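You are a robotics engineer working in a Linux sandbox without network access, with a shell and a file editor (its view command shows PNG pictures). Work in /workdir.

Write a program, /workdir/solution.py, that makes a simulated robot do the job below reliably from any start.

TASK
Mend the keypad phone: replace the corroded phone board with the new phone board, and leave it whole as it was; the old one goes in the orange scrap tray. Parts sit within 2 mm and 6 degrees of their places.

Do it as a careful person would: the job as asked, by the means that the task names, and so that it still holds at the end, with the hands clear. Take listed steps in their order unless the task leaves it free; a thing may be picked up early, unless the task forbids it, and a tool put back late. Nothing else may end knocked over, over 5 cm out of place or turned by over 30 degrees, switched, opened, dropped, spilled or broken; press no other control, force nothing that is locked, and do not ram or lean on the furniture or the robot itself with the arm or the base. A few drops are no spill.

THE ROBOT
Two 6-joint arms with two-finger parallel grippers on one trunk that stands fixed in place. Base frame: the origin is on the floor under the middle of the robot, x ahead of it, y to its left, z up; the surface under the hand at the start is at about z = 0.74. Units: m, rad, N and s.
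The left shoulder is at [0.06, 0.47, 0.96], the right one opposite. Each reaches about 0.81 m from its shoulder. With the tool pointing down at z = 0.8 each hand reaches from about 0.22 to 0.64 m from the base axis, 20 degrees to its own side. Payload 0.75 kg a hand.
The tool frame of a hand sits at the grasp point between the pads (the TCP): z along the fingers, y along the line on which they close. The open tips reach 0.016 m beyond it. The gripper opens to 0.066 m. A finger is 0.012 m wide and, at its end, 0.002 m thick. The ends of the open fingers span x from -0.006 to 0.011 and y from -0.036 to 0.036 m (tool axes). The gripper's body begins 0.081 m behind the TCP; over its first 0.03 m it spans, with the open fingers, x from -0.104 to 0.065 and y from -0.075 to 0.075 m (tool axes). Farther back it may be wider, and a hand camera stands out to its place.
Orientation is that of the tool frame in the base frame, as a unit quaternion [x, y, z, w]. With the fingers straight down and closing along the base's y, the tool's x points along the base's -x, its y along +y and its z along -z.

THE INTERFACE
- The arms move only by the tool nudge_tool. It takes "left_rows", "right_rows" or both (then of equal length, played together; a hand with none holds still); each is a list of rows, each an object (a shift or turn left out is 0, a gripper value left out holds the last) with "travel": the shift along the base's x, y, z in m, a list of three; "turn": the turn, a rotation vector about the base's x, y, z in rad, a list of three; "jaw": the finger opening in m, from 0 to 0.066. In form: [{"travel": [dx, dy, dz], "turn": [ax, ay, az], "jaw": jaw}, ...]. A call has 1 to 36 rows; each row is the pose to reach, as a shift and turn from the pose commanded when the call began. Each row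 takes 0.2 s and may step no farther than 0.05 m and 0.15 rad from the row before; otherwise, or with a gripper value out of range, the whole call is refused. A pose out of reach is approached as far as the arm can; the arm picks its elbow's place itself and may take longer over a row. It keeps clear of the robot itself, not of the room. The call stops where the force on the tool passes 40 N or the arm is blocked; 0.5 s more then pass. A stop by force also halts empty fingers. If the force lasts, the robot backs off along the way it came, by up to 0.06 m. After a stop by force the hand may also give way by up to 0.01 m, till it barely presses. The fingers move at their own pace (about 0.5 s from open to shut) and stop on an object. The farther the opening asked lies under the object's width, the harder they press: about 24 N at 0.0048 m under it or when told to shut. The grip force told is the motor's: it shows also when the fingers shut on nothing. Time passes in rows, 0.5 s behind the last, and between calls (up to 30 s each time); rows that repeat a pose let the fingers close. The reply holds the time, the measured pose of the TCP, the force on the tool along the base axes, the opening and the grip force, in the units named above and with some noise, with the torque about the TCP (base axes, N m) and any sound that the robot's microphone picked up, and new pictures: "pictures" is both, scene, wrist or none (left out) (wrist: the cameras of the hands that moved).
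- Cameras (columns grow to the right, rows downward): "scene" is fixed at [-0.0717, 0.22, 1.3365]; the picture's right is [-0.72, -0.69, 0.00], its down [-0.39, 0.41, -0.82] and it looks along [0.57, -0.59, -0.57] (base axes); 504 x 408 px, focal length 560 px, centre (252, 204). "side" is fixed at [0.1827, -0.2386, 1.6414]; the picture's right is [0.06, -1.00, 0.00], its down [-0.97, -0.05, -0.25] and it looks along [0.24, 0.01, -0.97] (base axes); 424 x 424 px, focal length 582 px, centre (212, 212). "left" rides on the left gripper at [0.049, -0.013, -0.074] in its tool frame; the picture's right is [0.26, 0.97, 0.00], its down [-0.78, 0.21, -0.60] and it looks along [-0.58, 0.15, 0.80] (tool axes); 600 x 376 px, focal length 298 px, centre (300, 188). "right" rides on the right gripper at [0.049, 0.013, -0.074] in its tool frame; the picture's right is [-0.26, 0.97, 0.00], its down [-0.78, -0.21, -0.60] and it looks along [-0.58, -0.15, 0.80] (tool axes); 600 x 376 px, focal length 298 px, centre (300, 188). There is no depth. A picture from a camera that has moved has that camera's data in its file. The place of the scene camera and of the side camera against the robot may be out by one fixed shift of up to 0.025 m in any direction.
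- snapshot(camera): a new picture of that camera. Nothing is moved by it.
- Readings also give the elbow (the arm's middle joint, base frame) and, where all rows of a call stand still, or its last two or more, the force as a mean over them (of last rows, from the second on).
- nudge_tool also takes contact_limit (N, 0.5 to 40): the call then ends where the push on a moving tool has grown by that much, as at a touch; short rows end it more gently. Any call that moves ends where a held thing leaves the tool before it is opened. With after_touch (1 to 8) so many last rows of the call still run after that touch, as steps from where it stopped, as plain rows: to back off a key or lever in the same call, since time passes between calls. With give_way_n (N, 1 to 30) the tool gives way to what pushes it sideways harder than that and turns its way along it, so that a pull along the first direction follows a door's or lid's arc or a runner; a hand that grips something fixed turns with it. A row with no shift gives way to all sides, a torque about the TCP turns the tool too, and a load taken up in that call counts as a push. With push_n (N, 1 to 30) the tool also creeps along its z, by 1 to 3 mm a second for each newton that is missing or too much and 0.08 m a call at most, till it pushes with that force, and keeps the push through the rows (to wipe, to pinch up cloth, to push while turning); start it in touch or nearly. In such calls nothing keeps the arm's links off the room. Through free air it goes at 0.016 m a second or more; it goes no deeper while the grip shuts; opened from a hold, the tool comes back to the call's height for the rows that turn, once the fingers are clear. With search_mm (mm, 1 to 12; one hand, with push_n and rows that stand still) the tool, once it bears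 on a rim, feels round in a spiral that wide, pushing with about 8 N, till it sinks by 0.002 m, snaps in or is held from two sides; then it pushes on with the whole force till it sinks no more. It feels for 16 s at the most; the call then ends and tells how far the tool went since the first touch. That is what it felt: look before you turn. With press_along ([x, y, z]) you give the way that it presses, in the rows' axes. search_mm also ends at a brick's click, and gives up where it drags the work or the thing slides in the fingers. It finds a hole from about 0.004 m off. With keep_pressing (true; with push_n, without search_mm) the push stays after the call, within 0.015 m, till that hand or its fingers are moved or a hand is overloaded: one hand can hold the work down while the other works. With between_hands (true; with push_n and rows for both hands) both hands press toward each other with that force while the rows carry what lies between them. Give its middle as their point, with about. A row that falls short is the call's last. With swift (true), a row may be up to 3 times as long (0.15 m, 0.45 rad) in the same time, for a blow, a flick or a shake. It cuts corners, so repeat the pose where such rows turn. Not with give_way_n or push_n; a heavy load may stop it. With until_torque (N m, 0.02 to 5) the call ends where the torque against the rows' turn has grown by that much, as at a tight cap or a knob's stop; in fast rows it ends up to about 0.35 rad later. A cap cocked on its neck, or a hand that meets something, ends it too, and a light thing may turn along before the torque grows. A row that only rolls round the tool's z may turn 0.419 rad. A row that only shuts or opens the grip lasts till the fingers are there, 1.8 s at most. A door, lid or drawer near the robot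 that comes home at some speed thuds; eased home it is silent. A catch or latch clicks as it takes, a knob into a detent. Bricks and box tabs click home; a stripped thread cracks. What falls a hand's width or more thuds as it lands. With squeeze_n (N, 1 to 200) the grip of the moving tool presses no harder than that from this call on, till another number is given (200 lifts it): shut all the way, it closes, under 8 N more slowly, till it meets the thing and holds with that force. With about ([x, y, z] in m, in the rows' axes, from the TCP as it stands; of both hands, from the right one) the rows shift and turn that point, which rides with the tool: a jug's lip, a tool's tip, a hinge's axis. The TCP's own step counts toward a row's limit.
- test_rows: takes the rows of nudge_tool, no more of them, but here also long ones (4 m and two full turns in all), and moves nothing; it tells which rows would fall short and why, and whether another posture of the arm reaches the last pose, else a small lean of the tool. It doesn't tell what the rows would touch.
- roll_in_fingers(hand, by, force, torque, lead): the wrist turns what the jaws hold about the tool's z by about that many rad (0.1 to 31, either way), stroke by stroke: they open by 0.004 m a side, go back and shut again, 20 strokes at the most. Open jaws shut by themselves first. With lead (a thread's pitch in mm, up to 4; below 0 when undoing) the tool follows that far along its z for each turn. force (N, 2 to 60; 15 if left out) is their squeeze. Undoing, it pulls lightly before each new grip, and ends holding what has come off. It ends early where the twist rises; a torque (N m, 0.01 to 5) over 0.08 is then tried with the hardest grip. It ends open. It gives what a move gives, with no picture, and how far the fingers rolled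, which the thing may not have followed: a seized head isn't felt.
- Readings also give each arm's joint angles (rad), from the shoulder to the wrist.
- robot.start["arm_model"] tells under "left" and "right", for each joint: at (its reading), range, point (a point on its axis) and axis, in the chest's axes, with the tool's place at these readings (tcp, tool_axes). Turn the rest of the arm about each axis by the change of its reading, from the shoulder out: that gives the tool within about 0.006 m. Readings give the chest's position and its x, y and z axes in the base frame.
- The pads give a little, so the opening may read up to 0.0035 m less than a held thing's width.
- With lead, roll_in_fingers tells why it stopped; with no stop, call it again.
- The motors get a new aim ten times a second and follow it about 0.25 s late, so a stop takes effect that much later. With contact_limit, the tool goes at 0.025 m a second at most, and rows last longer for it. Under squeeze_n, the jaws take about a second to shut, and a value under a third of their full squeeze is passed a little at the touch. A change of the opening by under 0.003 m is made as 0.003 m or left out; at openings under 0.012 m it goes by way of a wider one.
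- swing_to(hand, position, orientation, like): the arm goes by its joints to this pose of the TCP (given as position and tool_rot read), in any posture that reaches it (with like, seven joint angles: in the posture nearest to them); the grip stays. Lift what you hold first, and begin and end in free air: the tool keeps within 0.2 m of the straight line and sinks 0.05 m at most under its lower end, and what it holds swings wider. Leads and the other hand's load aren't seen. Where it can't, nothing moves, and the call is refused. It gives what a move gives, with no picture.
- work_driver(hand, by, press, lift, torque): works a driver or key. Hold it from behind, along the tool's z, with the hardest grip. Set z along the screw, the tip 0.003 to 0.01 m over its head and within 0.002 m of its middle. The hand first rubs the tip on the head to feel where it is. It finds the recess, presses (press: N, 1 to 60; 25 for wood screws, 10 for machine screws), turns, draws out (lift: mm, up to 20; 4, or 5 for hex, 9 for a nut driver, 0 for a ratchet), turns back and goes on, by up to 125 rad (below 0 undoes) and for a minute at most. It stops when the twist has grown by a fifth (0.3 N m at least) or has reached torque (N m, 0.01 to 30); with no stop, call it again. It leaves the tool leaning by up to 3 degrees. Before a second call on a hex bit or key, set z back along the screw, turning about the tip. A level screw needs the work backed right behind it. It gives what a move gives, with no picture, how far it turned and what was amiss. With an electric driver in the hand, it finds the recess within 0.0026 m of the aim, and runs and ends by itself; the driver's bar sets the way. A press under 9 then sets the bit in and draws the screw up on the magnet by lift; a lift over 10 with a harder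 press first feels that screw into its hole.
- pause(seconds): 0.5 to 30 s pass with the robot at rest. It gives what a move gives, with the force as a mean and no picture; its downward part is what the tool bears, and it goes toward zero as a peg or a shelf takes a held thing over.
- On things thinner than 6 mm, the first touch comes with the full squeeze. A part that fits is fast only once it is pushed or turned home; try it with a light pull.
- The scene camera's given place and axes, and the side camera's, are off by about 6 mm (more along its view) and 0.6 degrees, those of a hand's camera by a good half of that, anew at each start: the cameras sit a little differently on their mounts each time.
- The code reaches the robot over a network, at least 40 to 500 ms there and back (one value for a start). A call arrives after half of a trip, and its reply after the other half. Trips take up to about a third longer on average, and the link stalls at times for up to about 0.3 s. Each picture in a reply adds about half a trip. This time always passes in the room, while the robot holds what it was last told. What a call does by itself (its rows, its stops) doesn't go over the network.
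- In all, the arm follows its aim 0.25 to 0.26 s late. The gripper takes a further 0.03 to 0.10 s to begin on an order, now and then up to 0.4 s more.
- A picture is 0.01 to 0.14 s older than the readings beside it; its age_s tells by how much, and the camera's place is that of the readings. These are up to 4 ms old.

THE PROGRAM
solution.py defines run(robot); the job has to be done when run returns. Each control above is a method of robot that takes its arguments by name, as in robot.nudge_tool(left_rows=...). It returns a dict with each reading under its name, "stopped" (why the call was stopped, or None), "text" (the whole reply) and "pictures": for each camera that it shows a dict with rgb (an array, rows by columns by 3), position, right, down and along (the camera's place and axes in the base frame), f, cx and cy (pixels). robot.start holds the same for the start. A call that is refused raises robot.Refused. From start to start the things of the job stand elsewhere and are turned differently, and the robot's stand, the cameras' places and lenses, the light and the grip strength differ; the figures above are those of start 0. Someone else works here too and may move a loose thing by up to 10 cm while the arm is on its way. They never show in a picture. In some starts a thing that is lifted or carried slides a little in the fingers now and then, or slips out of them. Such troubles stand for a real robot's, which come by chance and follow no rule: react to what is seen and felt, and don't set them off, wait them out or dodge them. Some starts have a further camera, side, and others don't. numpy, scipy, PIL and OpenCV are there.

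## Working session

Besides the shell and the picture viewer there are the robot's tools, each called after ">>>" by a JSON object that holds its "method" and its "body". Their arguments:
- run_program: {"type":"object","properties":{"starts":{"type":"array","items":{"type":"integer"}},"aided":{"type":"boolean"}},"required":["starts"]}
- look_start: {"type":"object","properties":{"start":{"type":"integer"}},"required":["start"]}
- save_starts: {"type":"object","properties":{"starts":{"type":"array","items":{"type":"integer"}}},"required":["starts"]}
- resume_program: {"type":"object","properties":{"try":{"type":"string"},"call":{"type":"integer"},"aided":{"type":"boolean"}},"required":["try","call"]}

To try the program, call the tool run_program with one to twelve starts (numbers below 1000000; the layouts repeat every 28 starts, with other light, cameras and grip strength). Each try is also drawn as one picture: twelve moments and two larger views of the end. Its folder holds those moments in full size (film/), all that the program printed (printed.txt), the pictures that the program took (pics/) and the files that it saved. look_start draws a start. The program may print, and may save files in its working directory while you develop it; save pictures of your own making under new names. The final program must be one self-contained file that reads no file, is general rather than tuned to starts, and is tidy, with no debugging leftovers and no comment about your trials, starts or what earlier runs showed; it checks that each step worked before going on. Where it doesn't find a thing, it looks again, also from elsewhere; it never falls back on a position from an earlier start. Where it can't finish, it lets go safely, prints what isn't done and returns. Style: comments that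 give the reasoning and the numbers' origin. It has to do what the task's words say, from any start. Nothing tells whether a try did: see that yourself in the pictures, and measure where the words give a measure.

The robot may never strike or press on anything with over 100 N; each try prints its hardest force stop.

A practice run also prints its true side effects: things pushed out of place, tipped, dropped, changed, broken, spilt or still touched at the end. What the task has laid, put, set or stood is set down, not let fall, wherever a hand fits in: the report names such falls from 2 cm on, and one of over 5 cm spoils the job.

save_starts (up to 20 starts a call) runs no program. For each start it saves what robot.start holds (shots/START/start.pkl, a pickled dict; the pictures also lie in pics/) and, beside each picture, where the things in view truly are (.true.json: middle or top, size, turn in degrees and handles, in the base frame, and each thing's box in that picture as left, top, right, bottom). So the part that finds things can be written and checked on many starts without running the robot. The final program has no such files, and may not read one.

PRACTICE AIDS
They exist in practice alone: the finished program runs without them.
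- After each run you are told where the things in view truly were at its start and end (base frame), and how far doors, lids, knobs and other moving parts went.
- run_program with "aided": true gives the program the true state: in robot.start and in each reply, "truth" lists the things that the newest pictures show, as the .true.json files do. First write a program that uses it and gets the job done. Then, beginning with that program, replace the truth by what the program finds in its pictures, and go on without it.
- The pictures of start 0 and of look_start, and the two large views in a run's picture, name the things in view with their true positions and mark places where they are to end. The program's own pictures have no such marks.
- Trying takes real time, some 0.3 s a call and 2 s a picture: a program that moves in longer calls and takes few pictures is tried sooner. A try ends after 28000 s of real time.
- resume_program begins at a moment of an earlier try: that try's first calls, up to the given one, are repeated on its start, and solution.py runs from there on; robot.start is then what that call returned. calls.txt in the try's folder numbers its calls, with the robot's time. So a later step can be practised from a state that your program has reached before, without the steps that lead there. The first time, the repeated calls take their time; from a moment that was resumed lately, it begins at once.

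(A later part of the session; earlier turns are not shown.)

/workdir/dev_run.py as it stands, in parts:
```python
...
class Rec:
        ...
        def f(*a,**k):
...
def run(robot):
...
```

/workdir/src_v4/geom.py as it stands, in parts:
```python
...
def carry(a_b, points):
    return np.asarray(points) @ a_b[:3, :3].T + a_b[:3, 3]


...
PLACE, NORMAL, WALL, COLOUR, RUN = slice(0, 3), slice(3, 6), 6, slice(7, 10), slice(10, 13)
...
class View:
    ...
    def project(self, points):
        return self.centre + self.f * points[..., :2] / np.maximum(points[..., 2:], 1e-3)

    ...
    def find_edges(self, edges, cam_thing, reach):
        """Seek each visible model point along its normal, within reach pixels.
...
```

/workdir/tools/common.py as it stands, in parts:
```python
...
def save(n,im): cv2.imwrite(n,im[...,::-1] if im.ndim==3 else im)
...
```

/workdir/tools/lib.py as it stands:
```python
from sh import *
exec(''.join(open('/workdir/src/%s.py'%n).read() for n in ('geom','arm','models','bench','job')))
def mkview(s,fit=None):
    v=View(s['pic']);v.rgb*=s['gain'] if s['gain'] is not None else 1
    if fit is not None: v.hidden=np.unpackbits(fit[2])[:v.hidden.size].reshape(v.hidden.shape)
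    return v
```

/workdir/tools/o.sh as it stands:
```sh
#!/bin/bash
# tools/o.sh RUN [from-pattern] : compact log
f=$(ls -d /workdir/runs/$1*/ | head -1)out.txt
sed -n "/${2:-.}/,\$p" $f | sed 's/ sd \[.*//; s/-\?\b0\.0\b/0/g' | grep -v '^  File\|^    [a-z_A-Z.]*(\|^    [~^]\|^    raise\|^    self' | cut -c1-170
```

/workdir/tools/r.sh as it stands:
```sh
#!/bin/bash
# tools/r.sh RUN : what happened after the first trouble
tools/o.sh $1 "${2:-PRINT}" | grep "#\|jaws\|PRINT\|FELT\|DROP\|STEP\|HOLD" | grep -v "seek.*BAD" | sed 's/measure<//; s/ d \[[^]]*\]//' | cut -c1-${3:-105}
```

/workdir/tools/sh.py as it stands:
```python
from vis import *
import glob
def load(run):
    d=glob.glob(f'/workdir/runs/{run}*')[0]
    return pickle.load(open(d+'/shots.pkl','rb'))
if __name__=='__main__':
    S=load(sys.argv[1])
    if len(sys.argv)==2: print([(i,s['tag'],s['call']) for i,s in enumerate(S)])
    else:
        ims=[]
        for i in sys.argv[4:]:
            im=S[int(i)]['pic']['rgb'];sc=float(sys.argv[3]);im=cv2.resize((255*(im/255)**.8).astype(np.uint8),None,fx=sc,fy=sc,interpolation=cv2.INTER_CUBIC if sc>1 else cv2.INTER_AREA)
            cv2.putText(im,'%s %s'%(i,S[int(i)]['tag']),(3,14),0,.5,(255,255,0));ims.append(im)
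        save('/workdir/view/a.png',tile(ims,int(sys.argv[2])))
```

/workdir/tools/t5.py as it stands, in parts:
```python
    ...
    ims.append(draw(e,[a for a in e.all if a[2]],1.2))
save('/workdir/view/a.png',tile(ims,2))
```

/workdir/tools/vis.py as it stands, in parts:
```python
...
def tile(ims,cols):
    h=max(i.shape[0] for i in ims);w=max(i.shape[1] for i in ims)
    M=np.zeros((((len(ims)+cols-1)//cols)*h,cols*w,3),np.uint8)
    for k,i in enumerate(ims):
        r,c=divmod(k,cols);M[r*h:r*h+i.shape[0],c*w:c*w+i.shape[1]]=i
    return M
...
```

>>> {"method": "run_program", "body": {"starts": [19,20,22,23,24,25,26,27]}}

```text
start 19: the program ran to its end; ended at 1261 s after 866 calls; force stops 0; side effects: none; picture: runs/039_start19/film.png
truly, at the start (base frame, m): new phone board middle [0.464, -0.145, 0.755], turned -81.0 degrees; small phone screen middle [0.467, -0.245, 0.782], turned -90.0 degrees; black keypad middle [0.418, -0.245, 0.783], turned -90.0 degrees; red front cover middle [0.445, -0.245, 0.78], turned -90.0 degrees; scrap top [0.445, -0.05, 0.744], turned -90.0 degrees; woofer middle [0.315, 0.105, 0.756], turned -90.0 degrees; green parts rest middle [0.43, -0.425, 0.746], turned -90.0 degrees; grey parts rest middle [0.43, -0.35, 0.746], turned -90.0 degrees; woofer middle [0.405, 0.105, 0.756], turned -90.0 degrees; orange scrap tray middle [0.445, -0.05, 0.751], turned -90.0 degrees; phone holder middle [0.445, -0.245, 0.762], turned -90.0 degrees; phone leaflet middle [0.622, -0.217, 0.887], turned -89.0 degrees; grey front panel middle [0.405, 0.197, 0.748], turned -90.0 degrees; tweeter middle [0.49, 0.105, 0.752], turned -90.0 degrees; blue board rest middle [0.463, -0.145, 0.746], turned -81.0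 degrees; brown speaker cabinet middle [0.405, 0.3, 0.771], turned -90.0 degrees
truly, at the end (base frame, m): new phone board middle [0.446, -0.245, 0.779], turned -90.0 degrees; small phone screen middle [0.467, -0.246, 0.782], turned -90.0 degrees; black keypad middle [0.418, -0.245, 0.783], turned -90.0 degrees; red front cover middle [0.445, -0.245, 0.78], turned -90.0 degrees; corroded phone board middle [0.447, -0.051, 0.747], turned -90.0 degrees; scrap top [0.445, -0.051, 0.744], turned -90.0 degrees; phone holder middle [0.445, -0.245, 0.762], turned -90.0 degrees; phone leaflet middle [0.622, -0.217, 0.887], turned -89.0 degrees; blue board rest middle [0.463, -0.145, 0.746], turned -81.0 degrees; grey parts rest middle [0.43, -0.351, 0.746], turned -90.0 degrees; green parts rest middle [0.43, -0.425, 0.746], turned -90.0 degrees; orange scrap tray middle [0.445, -0.051, 0.751], turned -90.0 degrees; woofer middle [0.315, 0.105, 0.756], turned -90.0 degrees; brown speaker cabinet middle [0.405, 0.3, 0.771], turned -90.0 degrees; grey front panel middle [0.405, 0.197, 0.748], turned -90.0 degrees; woofer middle [0.405, 0.105, 0.756], turned -90.0 degrees
a move was dropped for practice
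the keypad has slipped out of the fingers
a move was stopped in row 5 (right hand): the held thing left the tool; the commanded pose
the screen has slipped out of the fingers
a move was stopped in row 5 (right hand): the held thing left the tool; the commanded pose
the screen has slipped out of the fingers
a move was dropped for practice
the earpiece has slipped out of the fingers
The phone is mended and the old board is in the tray.
calls 866 pics 148 709s

start 20: the program ran to its end; ended at 216 s after 163 calls; force stops 0; side effects: none; picture: runs/039_start20/film.png
truly, at the start (base frame, m): new phone board middle [0.378, -0.145, 0.755], turned -77.0 degrees; small phone screen middle [0.467, -0.245, 0.782], turned -90.0 degrees; black keypad middle [0.418, -0.245, 0.783], turned -90.0 degrees; red front cover middle [0.445, -0.245, 0.78], turned -90.0 degrees; scrap top [0.445, -0.05, 0.744], turned -90.0 degrees; woofer middle [0.315, 0.105, 0.756], turned -90.0 degrees; woofer middle [0.405, 0.105, 0.756], turned -90.0 degrees; orange scrap tray middle [0.445, -0.05, 0.751], turned -90.0 degrees; blue board rest middle [0.377, -0.145, 0.746], turned -77.0 degrees; tweeter middle [0.49, 0.105, 0.752], turned -90.0 degrees; grey front panel middle [0.405, 0.197, 0.748], turned -90.0 degrees; phone holder middle [0.445, -0.245, 0.762], turned -90.0 degrees; green parts rest middle [0.43, -0.425, 0.746], turned -90.0 degrees; grey parts rest middle [0.43, -0.35, 0.746], turned -90.0 degrees; brown speaker cabinet middle [0.405, 0.3, 0.771], turned -90.0 degrees; phone leaflet middle [0.628, -0.27, 0.887], turned -88.0 degrees
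truly, at the end (base frame, m): new phone board middle [0.378, -0.145, 0.755], turned -77.0 degrees; small phone screen middle [0.467, -0.245, 0.782], turned -90.0 degrees; black keypad middle [0.402, -0.312, 0.75], turned -97.0 degrees; red front cover middle [0.419, -0.424, 0.758], turned -90.0 degrees; corroded phone board middle [0.446, -0.245, 0.779], turned -90.0 degrees; scrap top [0.445, -0.05, 0.744], turned -90.0 degrees; grey parts rest middle [0.43, -0.35, 0.746], turned -90.0 degrees; phone holder middle [0.445, -0.245, 0.762], turned -90.0 degrees; green parts rest middle [0.43, -0.425, 0.746], turned -90.0 degrees; blue board rest middle [0.377, -0.145, 0.746], turned -77.0 degrees; phone leaflet middle [0.628, -0.27, 0.887], turned -88.0 degrees; woofer middle [0.315, 0.105, 0.756], turned -90.0 degrees; brown speaker cabinet middle [0.405, 0.3, 0.771], turned -90.0 degrees; grey front panel middle [0.405, 0.197, 0.748], turned -90.0 degrees; orange scrap tray middle [0.445, -0.05, 0.751], turned -90.0 degrees; woofer middle [0.405, 0.105, 0.756], turned -90.0 degrees
a move was dropped for practice
the keypad has slipped out of the fingers
the keypad is not seen under the fingers
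the keypad is not seen under the fingers
the keypad is not seen under the fingers
the keypad is not seen under the fingers
the keypad is not seen under the fingers
the keypad is not seen under the fingers
the keypad is not seen under the fingers
Stopped: the keypad is not seen under the fingers
Not done: the new board is not in the phone; the front cover is not in the phone; the old 
calls 163 pics 34 128s

start 22: the program ran to its end; ended at 405 s after 299 calls; force stops 0; side effects: none; picture: runs/039_start22/film.png
truly, at the start (base frame, m): new phone board middle [0.466, -0.143, 0.755], turned -91.0 degrees; small phone screen middle [0.517, -0.245, 0.782], turned -90.0 degrees; black keypad middle [0.468, -0.245, 0.783], turned -90.0 degrees; red front cover middle [0.495, -0.245, 0.78], turned -90.0 degrees; scrap top [0.495, -0.05, 0.744], turned -90.0 degrees; woofer middle [0.365, 0.105, 0.756], turned -90.0 degrees; woofer middle [0.455, 0.105, 0.756], turned -90.0 degrees; orange scrap tray middle [0.495, -0.05, 0.751], turned -90.0 degrees; blue board rest middle [0.465, -0.143, 0.746], turned -91.0 degrees; phone holder middle [0.495, -0.245, 0.762], turned -90.0 degrees; grey parts rest middle [0.48, -0.35, 0.746], turned -90.0 degrees; tweeter middle [0.54, 0.105, 0.752], turned -90.0 degrees; green parts rest middle [0.48, -0.425, 0.746], turned -90.0 degrees; grey front panel middle [0.455, 0.197, 0.748], turned -90.0 degrees; phone leaflet middle [0.682, -0.185, 0.887], turned -91.0 degrees; brown speaker cabinet middle [0.455, 0.3, 0.771], turned -90.0 degrees
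truly, at the end (base frame, m): new phone board middle [0.466, -0.143, 0.755], turned -91.0 degrees; small phone screen middle [0.517, -0.245, 0.782], turned -90.0 degrees; earpiece middle [0.39, -0.303, 0.742], turned -91.0 degrees; black keypad middle [0.43, -0.352, 0.756], turned -90.0 degrees; red front cover middle [0.473, -0.424, 0.758], turned -90.0 degrees; corroded phone board middle [0.496, -0.245, 0.779], turned -90.0 degrees; scrap top [0.495, -0.05, 0.744], turned -90.0 degrees; grey parts rest middle [0.48, -0.35, 0.746], turned -90.0 degrees; phone holder middle [0.495, -0.245, 0.762], turned -90.0 degrees; green parts rest middle [0.48, -0.425, 0.746], turned -90.0 degrees; blue board rest middle [0.465, -0.143, 0.746], turned -91.0 degrees; woofer middle [0.365, 0.105, 0.756], turned -90.0 degrees; orange scrap tray middle [0.495, -0.05, 0.751], turned -90.0 degrees; phone leaflet middle [0.682, -0.185, 0.887], turned -91.0 degrees; brown speaker cabinet middle [0.455, 0.3, 0.771], turned -90.0 degrees; grey front panel middle [0.455, 0.197, 0.748], turned -90.0 degrees
the earpiece is not where it was set down
the earpiece is not seen under the fingers
the earpiece is not seen under the fingers
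the earpiece is not seen under the fingers
the earpiece is not seen under the fingers
the earpiece is not seen under the fingers
the earpiece is not seen under the fingers
the earpiece is not seen under the fingers
Stopped: the earpiece is not seen under the fingers
Not done: the new board is not in the phone; the keypad is not in the phone; the front cov
calls 299 pics 54 216s

start 23: the program ran to its end; ended at 1315 s after 834 calls; force stops 0; side effects: none; picture: runs/039_start23/film.png
truly, at the start (base frame, m): new phone board middle [0.419, -0.128, 0.755], turned -94.0 degrees; small phone screen middle [0.467, -0.245, 0.782], turned -90.0 degrees; black keypad middle [0.418, -0.245, 0.783], turned -90.0 degrees; red front cover middle [0.445, -0.245, 0.78], turned -90.0 degrees; scrap top [0.445, -0.05, 0.744], turned -90.0 degrees; woofer middle [0.315, 0.105, 0.756], turned -90.0 degrees; orange scrap tray middle [0.445, -0.05, 0.751], turned -90.0 degrees; woofer middle [0.405, 0.105, 0.756], turned -90.0 degrees; blue board rest middle [0.418, -0.128, 0.746], turned -94.0 degrees; green parts rest middle [0.43, -0.425, 0.746], turned -90.0 degrees; grey parts rest middle [0.43, -0.35, 0.746], turned -90.0 degrees; tweeter middle [0.49, 0.105, 0.752], turned -90.0 degrees; phone leaflet middle [0.625, -0.286, 0.887], turned -92.0 degrees; phone holder middle [0.445, -0.245, 0.762], turned -90.0 degrees; grey front panel middle [0.405, 0.197, 0.748], turned -90.0 degrees; brown speaker cabinet middle [0.405, 0.3, 0.771], turned -90.0 degrees
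truly, at the end (base frame, m): new phone board middle [0.445, -0.245, 0.779], turned -90.0 degrees; small phone screen middle [0.466, -0.246, 0.782], turned -90.0 degrees; black keypad middle [0.417, -0.245, 0.783], turned -90.0 degrees; red front cover middle [0.445, -0.245, 0.78], turned -90.0 degrees; corroded phone board middle [0.446, -0.049, 0.747], turned -90.0 degrees; scrap top [0.445, -0.051, 0.744], turned -90.0 degrees; phone holder middle [0.445, -0.245, 0.762], turned -90.0 degrees; phone leaflet middle [0.625, -0.286, 0.887], turned -92.0 degrees; grey parts rest middle [0.43, -0.351, 0.746], turned -90.0 degrees; blue board rest middle [0.418, -0.128, 0.746], turned -94.0 degrees; green parts rest middle [0.43, -0.425, 0.746], turned -90.0 degrees; orange scrap tray middle [0.445, -0.051, 0.751], turned -90.0 degrees; woofer middle [0.315, 0.105, 0.756], turned -90.0 degrees; brown speaker cabinet middle [0.405, 0.3, 0.771], turned -90.0 degrees; grey front panel middle [0.405, 0.197, 0.748], turned -90.0 degrees; woofer middle [0.405, 0.105, 0.756], turned -90.0 degrees
a move was dropped for practice
the screen has slipped out of the fingers
a move was dropped for practice
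the keypad has slipped out of the fingers
the keypad is not seen from near by
the keypad is not found
a move was stopped in row 6 (right hand): the force on the tool changed by as much as was 
The phone is mended and the old board is in the tray.
calls 834 pics 192 918s

start 24: the program ran to its end; ended at 993 s after 664 calls; force stops 0; side effects: none; picture: runs/039_start24/film.png
truly, at the start (base frame, m): new phone board middle [0.468, -0.15, 0.755], turned -89.0 degrees; small phone screen middle [0.467, -0.245, 0.782], turned -90.0 degrees; black keypad middle [0.418, -0.245, 0.783], turned -90.0 degrees; red front cover middle [0.445, -0.245, 0.78], turned -90.0 degrees; scrap top [0.445, -0.05, 0.744], turned -90.0 degrees; woofer middle [0.315, 0.105, 0.756], turned -90.0 degrees; woofer middle [0.405, 0.105, 0.756], turned -90.0 degrees; grey parts rest middle [0.43, -0.35, 0.746], turned -90.0 degrees; green parts rest middle [0.43, -0.425, 0.746], turned -90.0 degrees; orange scrap tray middle [0.445, -0.05, 0.751], turned -90.0 degrees; phone holder middle [0.445, -0.245, 0.762], turned -90.0 degrees; grey front panel middle [0.405, 0.197, 0.748], turned -90.0 degrees; phone leaflet middle [0.616, -0.264, 0.887], turned -91.0 degrees; tweeter middle [0.49, 0.105, 0.752], turned -90.0 degrees; blue board rest middle [0.467, -0.15, 0.746], turned -89.0 degrees; brown speaker cabinet middle [0.405, 0.3, 0.771], turned -90.0 degrees
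truly, at the end (base frame, m): new phone board middle [0.446, -0.245, 0.779], turned -90.0 degrees; small phone screen middle [0.467, -0.245, 0.782], turned -90.0 degrees; black keypad middle [0.418, -0.245, 0.783], turned -90.0 degrees; red front cover middle [0.445, -0.245, 0.78], turned -91.0 degrees; corroded phone board middle [0.446, -0.052, 0.747], turned -90.0 degrees; scrap top [0.445, -0.051, 0.744], turned -90.0 degrees; phone holder middle [0.445, -0.245, 0.762], turned -90.0 degrees; phone leaflet middle [0.616, -0.264, 0.887], turned -91.0 degrees; blue board rest middle [0.467, -0.15, 0.746], turned -89.0 degrees; grey parts rest middle [0.43, -0.35, 0.746], turned -90.0 degrees; green parts rest middle [0.43, -0.425, 0.746], turned -90.0 degrees; orange scrap tray middle [0.445, -0.051, 0.751], turned -90.0 degrees; woofer middle [0.315, 0.105, 0.756], turned -90.0 degrees; brown speaker cabinet middle [0.405, 0.3, 0.771], turned -90.0 degrees; grey front panel middle [0.405, 0.197, 0.748], turned -90.0 degrees; woofer middle [0.405, 0.105, 0.756], turned -90.0 degrees
a move was dropped for practice
the front cover has slipped out of the fingers
a move was dropped for practice
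the new board has slipped out of the fingers
The phone is mended and the old board is in the tray.
calls 664 pics 118 536s

start 25: the program ran to its end; ended at 555 s after 342 calls; force stops 0; side effects: none; picture: runs/039_start25/film.png
truly, at the start (base frame, m): new phone board middle [0.429, -0.147, 0.755], turned -93.0 degrees; small phone screen middle [0.467, -0.245, 0.782], turned -90.0 degrees; black keypad middle [0.418, -0.245, 0.783], turned -90.0 degrees; red front cover middle [0.445, -0.245, 0.78], turned -90.0 degrees; scrap top [0.445, -0.05, 0.744], turned -90.0 degrees; woofer middle [0.315, 0.105, 0.756], turned -90.0 degrees; woofer middle [0.405, 0.105, 0.756], turned -90.0 degrees; orange scrap tray middle [0.445, -0.05, 0.751], turned -90.0 degrees; tweeter middle [0.49, 0.105, 0.752], turned -90.0 degrees; blue board rest middle [0.428, -0.147, 0.746], turned -93.0 degrees; grey front panel middle [0.405, 0.197, 0.748], turned -90.0 degrees; grey parts rest middle [0.43, -0.35, 0.746], turned -90.0 degrees; phone holder middle [0.445, -0.245, 0.762], turned -90.0 degrees; green parts rest middle [0.43, -0.425, 0.746], turned -90.0 degrees; brown speaker cabinet middle [0.405, 0.3, 0.771], turned -90.0 degrees; phone leaflet middle [0.62, -0.25, 0.887], turned -89.0 degrees
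truly, at the end (base frame, m): new phone board middle [0.429, -0.147, 0.755], turned -93.0 degrees; small phone screen middle [0.454, -0.35, 0.754], turned -90.0 degrees; earpiece middle [0.334, -0.284, 0.742], turned -90.0 degrees; black keypad middle [0.379, -0.349, 0.756], turned -90.0 degrees; red front cover middle [0.418, -0.425, 0.758], turned -90.0 degrees; corroded phone board middle [0.464, -0.181, 0.757], turned -90.0 degrees; scrap top [0.445, -0.05, 0.744], turned -90.0 degrees; phone leaflet middle [0.62, -0.25, 0.887], turned -89.0 degrees; phone holder middle [0.445, -0.245, 0.762], turned -90.0 degrees; blue board rest middle [0.428, -0.147, 0.746], turned -93.0 degrees; orange scrap tray middle [0.445, -0.05, 0.751], turned -90.0 degrees; grey parts rest middle [0.43, -0.35, 0.746], turned -90.0 degrees; woofer middle [0.315, 0.105, 0.756], turned -90.0 degrees; green parts rest middle [0.43, -0.425, 0.746], turned -90.0 degrees; brown speaker cabinet middle [0.405, 0.3, 0.771], turned -90.0 degrees; grey front panel middle [0.405, 0.197, 0.748], turned -90.0 degrees
the earpiece is not seen in the fingers
a move was dropped for practice
the old board has slipped out of the fingers
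the hand bears on something
the hand bears on something
the hand bears on something
a move was stopped in row 7 (right hand): the force on the tool changed by as much as was 
the hand bears on something
a move was stopped in row 7 (right hand): the force on the tool changed by as much as was 
the hand bears on something
Stopped: the hand bears on something
Not done: the new board is not in the phone; the screen is not in the phone; the earpiece 
calls 342 pics 57 299s

start 26: the program ran to its end; ended at 506 s after 377 calls; force stops 0; side effects: none; picture: runs/039_start26/film.png
truly, at the start (base frame, m): new phone board middle [0.471, -0.147, 0.755], turned -102.0 degrees; small phone screen middle [0.467, -0.245, 0.782], turned -90.0 degrees; black keypad middle [0.418, -0.245, 0.783], turned -90.0 degrees; red front cover middle [0.445, -0.245, 0.78], turned -90.0 degrees; scrap top [0.445, -0.05, 0.744], turned -90.0 degrees; woofer middle [0.315, 0.105, 0.756], turned -90.0 degrees; woofer middle [0.405, 0.105, 0.756], turned -90.0 degrees; orange scrap tray middle [0.445, -0.05, 0.751], turned -90.0 degrees; tweeter middle [0.49, 0.105, 0.752], turned -90.0 degrees; grey parts rest middle [0.43, -0.35, 0.746], turned -90.0 degrees; green parts rest middle [0.43, -0.425, 0.746], turned -90.0 degrees; blue board rest middle [0.47, -0.147, 0.746], turned -102.0 degrees; grey front panel middle [0.405, 0.197, 0.748], turned -90.0 degrees; phone holder middle [0.445, -0.245, 0.762], turned -90.0 degrees; phone leaflet middle [0.629, -0.235, 0.887], turned -92.0 degrees; brown speaker cabinet middle [0.405, 0.3, 0.771], turned -90.0 degrees
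truly, at the end (base frame, m): new phone board middle [0.452, -0.186, 0.75], turned -95.0 degrees; small phone screen middle [0.456, -0.349, 0.754], turned -91.0 degrees; earpiece middle [0.334, -0.282, 0.742], turned -89.0 degrees; black keypad middle [0.38, -0.35, 0.756], turned -90.0 degrees; red front cover middle [0.418, -0.425, 0.758], turned -90.0 degrees; corroded phone board middle [0.446, -0.049, 0.747], turned -90.0 degrees; scrap top [0.445, -0.05, 0.744], turned -90.0 degrees; phone holder middle [0.445, -0.245, 0.762], turned -90.0 degrees; blue board rest middle [0.474, -0.143, 0.746], turned -102.0 degrees; orange scrap tray middle [0.445, -0.05, 0.751], turned -90.0 degrees; phone leaflet middle [0.629, -0.235, 0.887], turned -92.0 degrees; grey parts rest middle [0.43, -0.35, 0.746], turned -90.0 degrees; woofer middle [0.315, 0.105, 0.756], turned -90.0 degrees; green parts rest middle [0.43, -0.425, 0.746], turned -90.0 degrees; brown speaker cabinet middle [0.405, 0.3, 0.771], turned -90.0 degrees; grey front panel middle [0.405, 0.197, 0.748], turned -90.0 degrees
a move was dropped for practice
the old board has slipped out of the fingers
a move was dropped for practice
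the new board has slipped out of the fingers
the hand bears on something
the hand bears on something
the hand bears on something
the hand bears on something
the hand bears on something
a move was stopped in row 8 (right hand): the force on the tool changed by as much as was 
the hand bears on something
Stopped: the hand bears on something
Not done: the new board is not in the phone; the screen is not in the phone; the earpiece 
calls 377 pics 69 287s

start 27: the program ran to its end; ended at 983 s after 644 calls; force stops 0; side effects: none; picture: runs/039_start27/film.png
truly, at the start (base frame, m): new phone board middle [0.489, -0.145, 0.755], turned -85.0 degrees; small phone screen middle [0.517, -0.245, 0.782], turned -90.0 degrees; black keypad middle [0.468, -0.245, 0.783], turned -90.0 degrees; red front cover middle [0.495, -0.245, 0.78], turned -90.0 degrees; scrap top [0.487, -0.043, 0.744], turned -95.0 degrees; woofer middle [0.365, 0.105, 0.756], turned -90.0 degrees; woofer middle [0.455, 0.105, 0.756], turned -90.0 degrees; orange scrap tray middle [0.487, -0.043, 0.751], turned -95.0 degrees; tweeter middle [0.54, 0.105, 0.752], turned -90.0 degrees; grey front panel middle [0.455, 0.197, 0.748], turned -90.0 degrees; blue board rest middle [0.488, -0.145, 0.746], turned -85.0 degrees; grey parts rest middle [0.48, -0.35, 0.746], turned -90.0 degrees; green parts rest middle [0.48, -0.425, 0.746], turned -90.0 degrees; phone holder middle [0.495, -0.245, 0.762], turned -90.0 degrees; brown speaker cabinet middle [0.455, 0.3, 0.771], turned -90.0 degrees; phone leaflet middle [0.683, -0.213, 0.887], turned -89.0 degrees
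truly, at the end (base frame, m): new phone board middle [0.496, -0.245, 0.779], turned -90.0 degrees; small phone screen middle [0.518, -0.245, 0.782], turned -90.0 degrees; black keypad middle [0.468, -0.245, 0.783], turned -90.0 degrees; red front cover middle [0.486, -0.383, 0.753], turned -90.0 degrees; corroded phone board middle [0.489, -0.043, 0.747], turned -94.0 degrees; scrap top [0.486, -0.043, 0.744], turned -95.0 degrees; grey parts rest middle [0.48, -0.35, 0.746], turned -90.0 degrees; green parts rest middle [0.487, -0.422, 0.746], turned -90.0 degrees; phone holder middle [0.495, -0.245, 0.762], turned -90.0 degrees; phone leaflet middle [0.683, -0.213, 0.887], turned -89.0 degrees; blue board rest middle [0.488, -0.145, 0.746], turned -85.0 degrees; woofer middle [0.365, 0.105, 0.756], turned -90.0 degrees; brown speaker cabinet middle [0.455, 0.3, 0.771], turned -90.0 degrees; grey front panel middle [0.455, 0.197, 0.748], turned -90.0 degrees; woofer middle [0.455, 0.105, 0.756], turned -90.0 degrees; orange scrap tray middle [0.486, -0.043, 0.751], turned -95.0 degrees
a move was dropped for practice
the keypad has slipped out of the fingers
the hand bears on something
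a move was dropped for practice
the front cover has slipped out of the fingers
the hand bears on something
the hand bears on something
the hand bears on something
the hand bears on something
the hand bears on something
the hand bears on something
the hand bears on something
Stopped: the hand bears on something
Not done: the front cover is not in the phone
calls 644 pics 126 511s
```

```bash
cd /workdir; tools/o.sh 039_start22 "STEP 2" | head -75 | cut -c1-150
```

```text
STEP 2 earpiece
    move c139 travel<overlook<locate [0 0 162.5|0 0 0] err [0.1 0.1 1.0|0.1 0 -0.1] b -1.6 w 44.2
    move c140 travel<overlook<locate [0 0 10.0|0 0 0] err [1.1 0.6 1.2|0.2 -0.6 0] b -1.5 w 44.2
    move c143 travel<overlook<locate [97.7 91.8 -15.9|-0.3 2.3 4.1] err [0.4 1.1 0.7|-0.3 0 -0.1] b -0.6 w 66.0
    move c145 travel<visit<locate [7.8 20.0 -100.7|0.3 0 0.1] err [-1.9 -0.8 -2.9|-0.3 0.2 -0.1] b 0.5 w 66.0
    move c146 travel<visit<locate [1.9 0.8 -17.1|0.3 -0.2 0.1] err [-0.3 -1.1 -1.3|-0.1 0.1 -0.1] b 1.3 w 66.0
  #25 c147 measure<spot<visit phone 616 0.95  d [1.5 -9.7 1.1|-0.5 0.2 -0.5] hand [48.3 8.7 68.4|0.3 -0.2 0.4]
  #25 c147 measure<locate<remove earpiece 48 1.00  d [0 0 0|0 0 0] hand [-2.4 8.7 26.6|0.3 -0.2 0.4]
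    move c148 grip<pick<remove [3.3 -8.4 -17.8|-0.3 0.2 -0.4] err [-0.3 -0.2 -2.1|-0.2 0 0.4] b 1.0 w 27.1
  #26 c149 measure<sight<grip phone 350 0.89  d [-1.0 -0.4 0|0 0 0.1] hand [51.4 0.2 48.5|-0.2 0 0.3]
  #26 c149 measure<sight<grip earpiece 47 0.98  d [0 0.1 0|0 0 0.1] hand [0.8 0.2 6.7|-0.2 0 0.2]
    settle 0 calls [0.7 0.3 -0.1|-0.2 0 0.2] -> [0.7 0.3 -0.1|-0.2 0 0.2] b 1.0
    move c150 grip<pick<remove [-0.7 -0.3 -5.2|0.2 0 -0.2] err [0.5 0 0.8|-0.1 -0.1 -0.3] b 0.8 w 24.1
    settle 4 calls [0.5 0 2.3|-0.1 -0.1 -0.3] -> [0.5 0.2 0.3|0.3 -0.2 0.1] b 0.5
  #27 c156 measure<sight<close_on phone 311 0.90  d [-0.2 0 -0.2|0 0 -0.1] hand [52.0 0.4 44.4|0.2 -0.2 0.3]
  #27 c156 measure<sight<close_on earpiece 48 1.00  d [0 0 0|0 0 0] hand [1.4 0.3 2.6|0.2 -0.2 0.1]
    settle 7 calls [1.3 0.5 2.6|0.2 -0.2 0.1] -> [0.1 -0.6 -0.3|0.1 -0.2 0] b 0.3
  #28 c165 measure<sight<close_on phone 298 0.92  d [0.1 0.1 0|0 0 0.2] hand [50.6 -0.8 41.5|0.1 -0.2 0]
  #28 c165 measure<sight<close_on earpiece 48 1.00  d [0 0 0|0 0 0.2] hand [0 -0.8 -0.3|0.1 -0.2 -0.4]
    settle 3 calls [0.1 -0.8 -0.3|0.1 -0.2 -0.4] -> [-0.5 -0.4 0.3|0.2 0 0] b -0.3
  #29 c170 measure<sight<close_on phone 300 0.88  d [0.1 0 -0.2|0 0 0] hand [50.4 -0.2 43.8|0.1 0.1 0.4]
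  #29 c170 measure<sight<close_on earpiece 48 1.00  d [0 0 0|0 0 -0.1] hand [-0.2 -0.3 2.0|0.1 0 0.1]
    settle 9 calls [-0.2 -0.3 2.0|0.1 0.1 0.1] -> [0.1 -0.2 0.2|0.4 -0.3 -0.1] b 0.6
  #30 c181 measure<sight<close_on phone 300 0.91  d [-0.4 -0.2 0.3|0 0.1 0] hand [51.2 0.1 41.7|0.3 -0.3 0.4]
  #30 c181 measure<sight<close_on earpiece 47 0.98  d [0 0 0|0 0 0] hand [0.5 0 -0.1|0.3 -0.4 0.1]
    jaws c182 [0.5 0.2 0.2|0.1 -0.1 0] w 15.4 g 8.1 b -0.3
    move c183 pick<remove [0 0 4.0|0 0 0] err [0.1 -0.1 -1.8|-0.3 0.2 0] b -1.1 w 15.4
    move c184 pick<remove [-0.1 0.1 5.8|0.3 -0.2 0] err [-0.5 0.9 -2.4|0.1 0.4 0] b -0.5 w 15.4
  #31 c185 check_hold<look<remove earpiece 41 0.98  d [0.2 0.2 0|0 0 0.1] hand [0.8 0 0.1|0.4 -0.5 0]
    move c186 travel<set_down<lay_aside [0 0 9.5|0 0 0] err [1.2 1.0 0.3|0.3 -0.3 0] b -0.5 w 15.4
    move c187 travel<set_down<lay_aside [-156.1 -59.8 -0.4|-0.3 -0.1 -0.4] err [0.1 0.9 0.4|-0.2 0 0.2] b -0.3 w 15.4
    move c188 set_down<lay_aside<remove [3.3 1.0 -45.4|0.2 0 -0.2] err [-0.9 -1.0 -0.1|-0.2 0.4 -0.2] b -0.5 w 15.4
    settle 1 calls [0.6 -0.2 4.9|-0.2 0.4 -0.2] -> [0.7 0.4 0.9|0 0.4 -0.1] b 0
    sink c190 3.0 [-1.3 -0.7 -4.3|-0.3 0.2 0] b 0.3
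    deepen c191 [-0.1 0 0|0 0.1 0] b 0.4
    deepen c192 [-0.3 -0.2 -1.0|0 0 0] b 1.0
    deepen c193 [-0.5 -0.3 -0.5|-0.1 0.2 0] b 2.7
    jaws c195 [1.7 0.6 0.1|0.4 -0.4 -0.4] w 25.5 g 0.1 b -0.4
    move c196 let_go<set_down<lay_aside [0 0 10.8|0 0 0] err [-0.1 0.3 -1.8|0 0.1 0] b -1.5 w 25.5
  #32 c197 measure<lay_aside<remove earpiece 39 0.81 BAD d [0.5 0 0|0 0 5.1] hand [2.0 0.5 9.3|0.7 -0.8 -5.4]
PRINT c197 the earpiece is not where it was set down
    jaws c199 [0.1 0.1 0.2|0 0 0] w 25.5 g 0 b -0.8
    move c200 travel<recover [0 0 58.6|0 0 0] err [1.1 1.5 1.7|0.5 -0.2 0.1] b -1.7 w 25.5
    move c201 travel<recover [-1.1 -1.5 -1.7|-1.2 0.1 -0.1] err [-0.1 0.6 -0.4|-0.1 -0.3 0] b -0.6 w 25.5
    move c202 travel<overlook<locate [0 0 120.4|0 0 0] err [2.7 1.0 2.9|0.5 -0.5 -0.1] b -1.3 w 25.5
    move c203 travel<overlook<locate [140.2 33.2 -2.9|-0.5 0.8 0.6] err [1.4 0.6 1.3|-0.1 -0.4 -0.3] b -0.7 w 65.5
    settle 1 calls [2.4 -10.4 0.9|-0.2 -0.1 -0.6] -> [-0.4 0.5 0.3|0.1 0.1 0.1] b -0.9
    move c206 travel<visit<locate [-145.0 -47.9 -100.7|-0.2 0.2 -0.4] err [-0.7 -1.8 -1.8|-0.3 -0.2 0.3] b -0.5 w 65.5
    move c207 travel<visit<locate [0.7 1.8 -18.2|0.3 0.2 -0.3] err [0 0.3 0.5|0 0.1 0] b 1.1 w 65.5
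  #34 c208 measure<spot<visit earpiece 48 1.00  d [0.6 -0.1 0|0 0 0] hand [-1.8 0 68.7|0.3 -0.9 -0.1]
    move c209 grip<pick<remove [0.7 -0.2 -59.9|-0.4 0.9 0.1] err [0.3 -1.3 1.2|-0.1 0.1 -0.3] b 0 w 26.6
  #35 c210 measure<sight<grip earpiece 39 0.81 BAD d [-0.3 -0.2 0|0 0 -4.7] hand [0.5 -1.1 10.0|0 0.1 4.4]
PRINT c210 the earpiece is not seen under the fingers
    jaws c212 [0.2 0.4 0.4|0 0 0] w 26.6 g 0.1 b -0.8
    move c213 travel<recover [0 0 57.5|0 0 0] err [2.4 0.6 0.2|0.1 -0.3 -0.1] b -1.5 w 26.6
    move c214 travel<recover [-2.4 -0.6 -0.2|0.4 -1.0 0.1] err [0.9 0.4 0.7|0.3 0 0.2] b -0.3 w 26.6
    move c215 travel<overlook<locate [0 0 119.3|0 0 0] err [0.7 0.2 1.4|0 -0.3 0] b -1.5 w 26.6
    move c216 travel<overlook<locate [143.9 36.9 -1.4|-0.3 0.3 0.2] err [1.6 -1.1 0.4|0.4 -0.4 -0.1] b -0.8 w 66.0
    settle 2 calls [3.0 -12.6 -0.3|0.1 -0.1 -0.5] -> [0 -0.8 -0.3|0.1 0.1 -0.1] b 1.0
    move c220 travel<visit<locate [-144.3 -47.1 -100.4|-0.3 0.1 -0.3] err [-1.6 -1.8 -1.2|-0.7 0 0.1] b -0.4 w 66.0
    move c221 travel<visit<locate [1.6 1.8 -18.8|0.7 0 -0.1] err [-1.0 -1.9 -1.8|0 0 0.1] b 0.9 w 66.0
  #37 c222 measure<spot<visit earpiece 48 1.00  d [-0.5 0.1 0|0 0 0.1] hand [-1.9 -2.2 66.3|0.3 -1.0 0]
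    move c223 grip<pick<remove [0.6 2.0 -57.6|-0.4 1.0 0] err [0.4 2.1 0.2|-0.1 0.2 -0.3] b -0.1 w 27.0
  #38 c224 measure<sight<grip earpiece 33 0.69 BAD d [0.6 -0.1 0|0 0 -5.0] hand [-0.2 2.1 9.0|-0.1 0.2 4.6]
PRINT c224 the earpiece is not seen under the fingers
    jaws c226 [-0.1 0 0.1|0 0 0] w 24.0 g 0 b -0.2
    move c227 travel<recover [0 0 59.1|0 0 0] err [1.1 0.7 1.5|-0.1 0.2 0] b -1.4 w 24.0
    move c228 travel<recover [-1.1 -0.7 -1.5|0.6 -1.4 0] err [-0.3 0.2 0.8|0.2 0.1 0] b -0.4 w 24.0
    move c229 travel<overlook<locate [0 0 119.2|0 0 0] err [2.0 -0.4 1.7|0.2 -0.1 -0.1] b -1.1 w 24.0
    move c230 travel<overlook<locate [143.7 34.3 -1.7|-0.5 0 0.2] err [1.2 1.9 2.0|0.4 -0.7 0] b -0.4 w 65.8
    settle 3 calls [2.7 -8.9 1.6|0 -0.6 -0.2] -> [-1.2 -1.1 -0.6|-0.5 0.3 0] b 1.5
    move c235 travel<visit<locate [-143.6 -46.0 -99.8|0 -0.2 -0.2] err [-0.7 -0.9 -3.7|-0.2 0.2 0.1] b 0 w 65.8
    move c236 travel<visit<locate [0.7 0.9 -16.3|0.2 -0.2 -0.1] err [-0.7 -0.7 -1.2|-0.1 0.2 -0.4] b 1.1 w 65.8
  #40 c237 measure<spot<visit earpiece 48 1.00  d [0.1 -0.1 0|0 0 -0.1] hand [-2.1 -0.9 66.9|0.2 -0.8 -0.3]
    move c238 grip<pick<remove [1.0 0.7 -58.2|-0.3 0.8 0.3] err [0.1 1.2 0.6|0.1 0 0.1] b 0 w 23.8
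```

```bash
cd /workdir; cat > tools/zf.py <<'EOF'
"python3 tools/zf.py RUN half scale idx... : crops around the last fitted model, plain and with the overlay"
from lib import *
ims=[];h=int(sys.argv[2]);sc=float(sys.argv[3]);run=sys.argv[1];S=load(run)
for i in sys.argv[4:]:
    if ':' in i: run,i=i.split(':');S=load(run)
    s=S[int(i)];f=s['fits'][-1];v=mkview(s,f);c=np.round(v.project(carry(f[1],f[0][:,:3].astype(float))).mean(0))
    im=cv2.getRectSubPix((255*(v.rgb.clip(0,255)/255)**.8).astype(np.uint8),(2*h+1,2*h+1),tuple(map(float,c)))
    im=cv2.resize(im,None,fx=sc,fy=sc,interpolation=cv2.INTER_CUBIC)
    idx,pl,n,fo,cc=v.find_edges(f[0].astype(float),f[1],2)
    if len(idx):
        px=v.project(carry(f[1],pl));m=fo-np.sum(n*px,1)
        for p,mm,k in zip(px,m,cc): cv2.circle(im,tuple(int(x) for x in (p-c+h)*sc),1,(0,255,0) if abs(mm)<1 and k>2.7 else (255,0,255),-1)
    cv2.putText(im,run[-2:]+' '+i,(3,14),0,.5,(255,255,0));ims.append(im)
save('/workdir/view/a.png',tile(ims,3))
EOF
cd tools; python3 zf.py 039_start22 35 5 32 35 38 31 039_start25:20 21; grep -n "earpiece" ../runs/039_start25/out.txt | grep "#" | cut -c1-130 | head -14
```

```text
89:  #16 c102 measure<locate<remove earpiece 48 1.00  d [0.0 -0.0 -0.0|-0.0 -0.0 0.0] hand [-2.3 -3.2 27.5|0.2 -0.6 -0.1] sd [0.1 
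92:  #17 c104 measure<sight<grip earpiece 48 1.00  d [-0.1 -0.1 -0.0|-0.0 -0.0 -0.0] hand [0.2 1.5 8.9|0.3 -0.2 -0.1] sd [0.1 0.1 
97:  #18 c120 measure<sight<close_on earpiece 48 1.00  d [0.0 0.0 -0.0|-0.0 -0.0 0.0] hand [-0.3 -0.4 0.5|0.1 0.1 0.3] sd [0.1 0.1
100:  #19 c134 measure<sight<close_on earpiece 48 1.00  d [-0.0 0.0 -0.0|-0.0 -0.0 0.0] hand [0.1 0.1 0.5|0.2 0.2 0.0] sd [0.1 0.1
104:  #20 c138 check_hold<look<remove earpiece 34 0.76 BAD d [-0.2 -0.2 -0.0|-0.0 -0.0 0.0] hand [-0.1 -0.0 0.6|0.1 0.2 0.0] sd [0
105:  #20 c138 check_hold<look<remove earpiece 33 0.73 BAD d [-0.2 -0.2 -0.0|-0.0 -0.0 0.2] hand [-0.1 -0.0 0.6|0.1 0.2 -0.1] sd [
116:  #21 c151 measure<lay_aside<remove earpiece 48 1.00  d [0.0 -0.4 -0.0|-0.0 -0.0 0.1] hand [-0.8 -0.9 10.5|0.1 0.4 0.2] sd [0.
```

View /workdir/view/a.png

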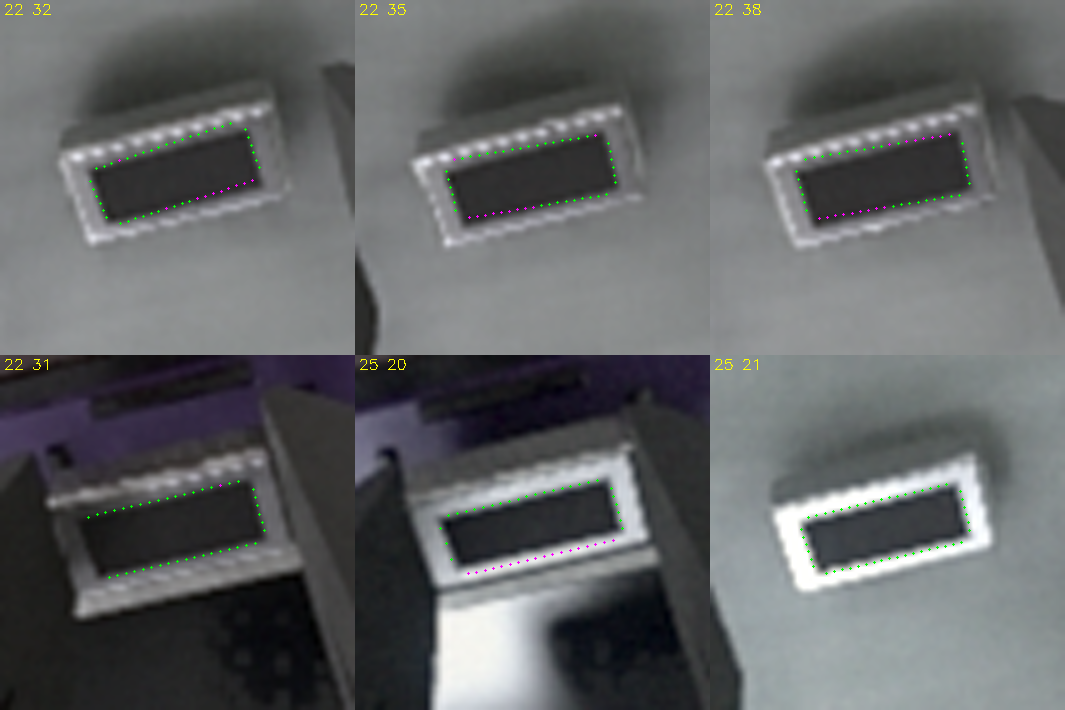

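```bash
cd /workdir; for r in 20 25 26 27; do echo "== $r"; grep -n "DROP\|HOLD" runs/039_start$r/out.txt | cut -c1-110 | head -12; done; tools/r.sh 039_start20 | head -12;  tools/r.sh 039_start25 "DROP" | head -8; tools/r.sh 039_start26 "DROP new" | head -8; tools/r.sh 039_start27 "DROP front" | head -8
```

```text
== 20
67:DROP keypad 0.05411990306516745
77:  HOLD keypad 1 [] [-46.4 -65.1 11.2|15.6 1.3 -6.7]
90:  HOLD keypad 1 [] [-45.9 -66.4 11.0|17.7 0.3 -6.1]
103:  HOLD keypad 1 [] [-45.5 -66.3 10.9|17.3 0.3 -6.1]
116:  HOLD keypad 1 [] [-45.9 -66.1 11.0|18.0 0.1 -6.1]
129:  HOLD keypad 1 [] [-45.5 -66.1 10.9|17.5 0.0 -6.2]
142:  HOLD keypad 1 [] [-45.9 -66.2 10.7|18.3 0.1 -6.1]
155:  HOLD keypad 1 [] [-45.4 -65.9 10.9|17.5 -0.1 -6.1]
== 25
174:DROP old board 0.07516364904530955
184:  HOLD old board 2 [] [8.9 59.2 -1.0|1.1 -5.4 1.6]
191:  HOLD old board 2 [] [12.0 64.1 13.6|12.8 1.3 -0.3]
205:  HOLD old board 0 [2] [12.2 64.1 13.4|12.3 1.4 -0.4]
219:  HOLD old board 1 [2, 0] [11.9 63.6 10.9|9.3 2.3 0.1]
237:  HOLD old board 2 [2, 0, 1] [12.3 64.9 14.1|11.5 1.5 -0.0]
250:  HOLD old board 0 [2, 0, 1, 2] [12.5 63.5 13.8|12.8 1.0 -0.4]
264:  HOLD old board 1 [2, 0, 1, 2, 0] [12.0 63.1 11.1|9.6 2.1 0.1]
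281:  HOLD old board 2 [2, 0, 1, 2, 0, 1] [12.3 64.8 14.0|10.6 1.3 -0.1]
== 26
167:DROP old board 0.08740482171860907
177:  HOLD old board 0 [] [13.3 82.3 13.3|-0.6 0.1 0.9]
230:DROP new board 0.0830956692366877
240:  HOLD new board 1 [] [0.3 61.8 4.4|-24.2 1.1 -2.9]
257:  HOLD new board 0 [1] [1.1 61.1 8.0|-24.8 -0.2 -3.6]
270:  HOLD new board 2 [1, 0] [0.5 60.2 5.8|-24.0 0.7 -3.4]
283:  HOLD new board 1 [1, 0, 2] [0.6 60.0 7.1|-24.6 0.5 -3.3]
302:  HOLD new board 0 [1, 0, 2, 1] [0.8 61.2 7.2|-24.9 0.3 -3.3]
315:  HOLD new board 2 [1, 0, 2, 1, 0] [0.3 60.2 5.6|-24.0 0.7 -3.5]
327:  HOLD new board 1 [1, 0, 2, 1, 0, 2] [0.9 60.0 7.1|-24.8 0.4 -3.4]
== 27
71:DROP keypad 0.032754718009723516
82:  HOLD keypad 0 [] [-34.9 -10.3 41.4|0.2 -1.2 0.1]
464:DROP front cover 0.019925488733948213
482:  HOLD front cover 2 [] [-17.0 -145.1 12.5|12.7 1.0 -0.4]
501:  HOLD front cover 0 [2] [-12.9 -143.5 10.4|12.7 -0.4 -0.5]
525:  HOLD front cover 1 [2, 0] [-17.6 -145.2 13.3|11.6 1.5 -0.2]
540:  HOLD front cover 1 [2, 0, 1] [-14.2 -142.8 11.2|13.2 -0.0 -0.4]
555:  HOLD front cover 0 [2, 0, 1, 1] [-13.9 -142.4 11.2|13.3 -0.2 -0.6]
578:  HOLD front cover 2 [2, 0, 1, 1, 0] [-17.4 -143.9 13.8|11.6 0.8 -0.3]
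597:  HOLD front cover 1 [2, 0, 1, 1, 0, 2] [-11.8 -141.4 10.9|13.3 -0.3 -0.7]
PRINT c76 a move was dropped for practice
PRINT c77 the keypad has slipped out of the fingers
    jaws c78 [-0.4 -0.1 0.1|0 0.1 0] w 3.8 g 0 b -0.6
  #13 c83 spot<seek_around keypad 254 0.86  hand [-16.8 -1.5 124.2|-15.4 -0.7 6.9]
  HOLD keypad 1 [] [-46.4 -65.1 11.2|15.6 1.3 -6.7]
  #14 c86 spot<visit keypad 301 0.97  hand [-0.9 21.4 58.5|-23.5 20.8 87.9]
  #15 c88 sight<grip keypad 131 0.43 BAD hand [-3.2 4.2 7.8|-12.6 3.4 89.0]
PRINT c88 the keypad is not seen under the fingers
    jaws c90 [0.3 0.1 0.2|0 0 0] w 47.9 g 0 b -0.8
  #16 c95 spot<seek_around keypad 285 0.92  hand [-4.5 36.5 113.7|-14.9 12.9 88.7]
  HOLD keypad 1 [] [-45.9 -66.4 11.0|17.7 0.3 -6.1]
  #17 c98 spot<visit keypad 293 0.95  hand [-2.9 19.8 58.5|-23.5 21.2 88.7]
DROP old board 0.07516364904530955
PRINT c221 a move was dropped for practice
PRINT c222 the old board has slipped out of the fingers
    jaws c223 [0 -0.4 0.1|-0.1 -0.1 0] w 4.1 g 0 b -0.3
  #34 c228 spot<seek_around old board 98 0.77  hand [29.9 62.6 127.3|-1.0 5.2 -1.5]
  HOLD old board 2 [] [8.9 59.2 -1.0|1.1 -5.4 1.6]
  #35 c231 spot<visit old board 97 0.50 BAD hand [45.4 0.7 56.4|-5.2 15.7 0.3]
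  #36 c234 spot<seek_around old board 179 0.96  hand [23.3 19.9 116.1|-12.3 -1.0 1.8]
DROP new board 0.0830956692366877
PRINT c276 a move was dropped for practice
PRINT c277 the new board has slipped out of the fingers
    jaws c278 [-1.0 0.1 0.2|0 0.2 0.6] w 4.0 g 0.1 b -0.5
  #47 c283 spot<seek_around new board 269 0.96  hand [-2.4 -110.3 86.8|24.4 -1.2 3.3]
  HOLD new board 1 [] [0.3 61.8 4.4|-24.2 1.1 -2.9]
  #48 c286 spot<visit new board 239 0.96  hand [-26.4 -25.8 55.6|24.3 0.4 0.9]
  #49 c288 sight<grip new board 254 0.99  hand [-25.0 -0.4 10.9|-1.1 0.3 -0.6]
DROP front cover 0.019925488733948213
PRINT c524 a move was dropped for practice
PRINT c525 the front cover has slipped out of the fingers
    jaws c526 [0.1 0.1 -0.1|0.1 -0.1 0] w 4.0 g 0.1 b 0.3
  #99 c535 spot<seek_around front cover 192 1.00  hand [-39.4 -17.5 123.0|-12.0 -1.5 0]
  HOLD front cover 2 [] [-17.0 -145.1 12.5|12.7 1.0 -0.4]
  #100 c538 spot<visit front cover 107 1.00  hand [22.7 12.4 57.1|-13.9 0.3 -0.2]
  #101 c540 sight<grip front cover 121 1.00  hand [28.5 1.3 15.8|-0.3 -0.7 -0.3]
```

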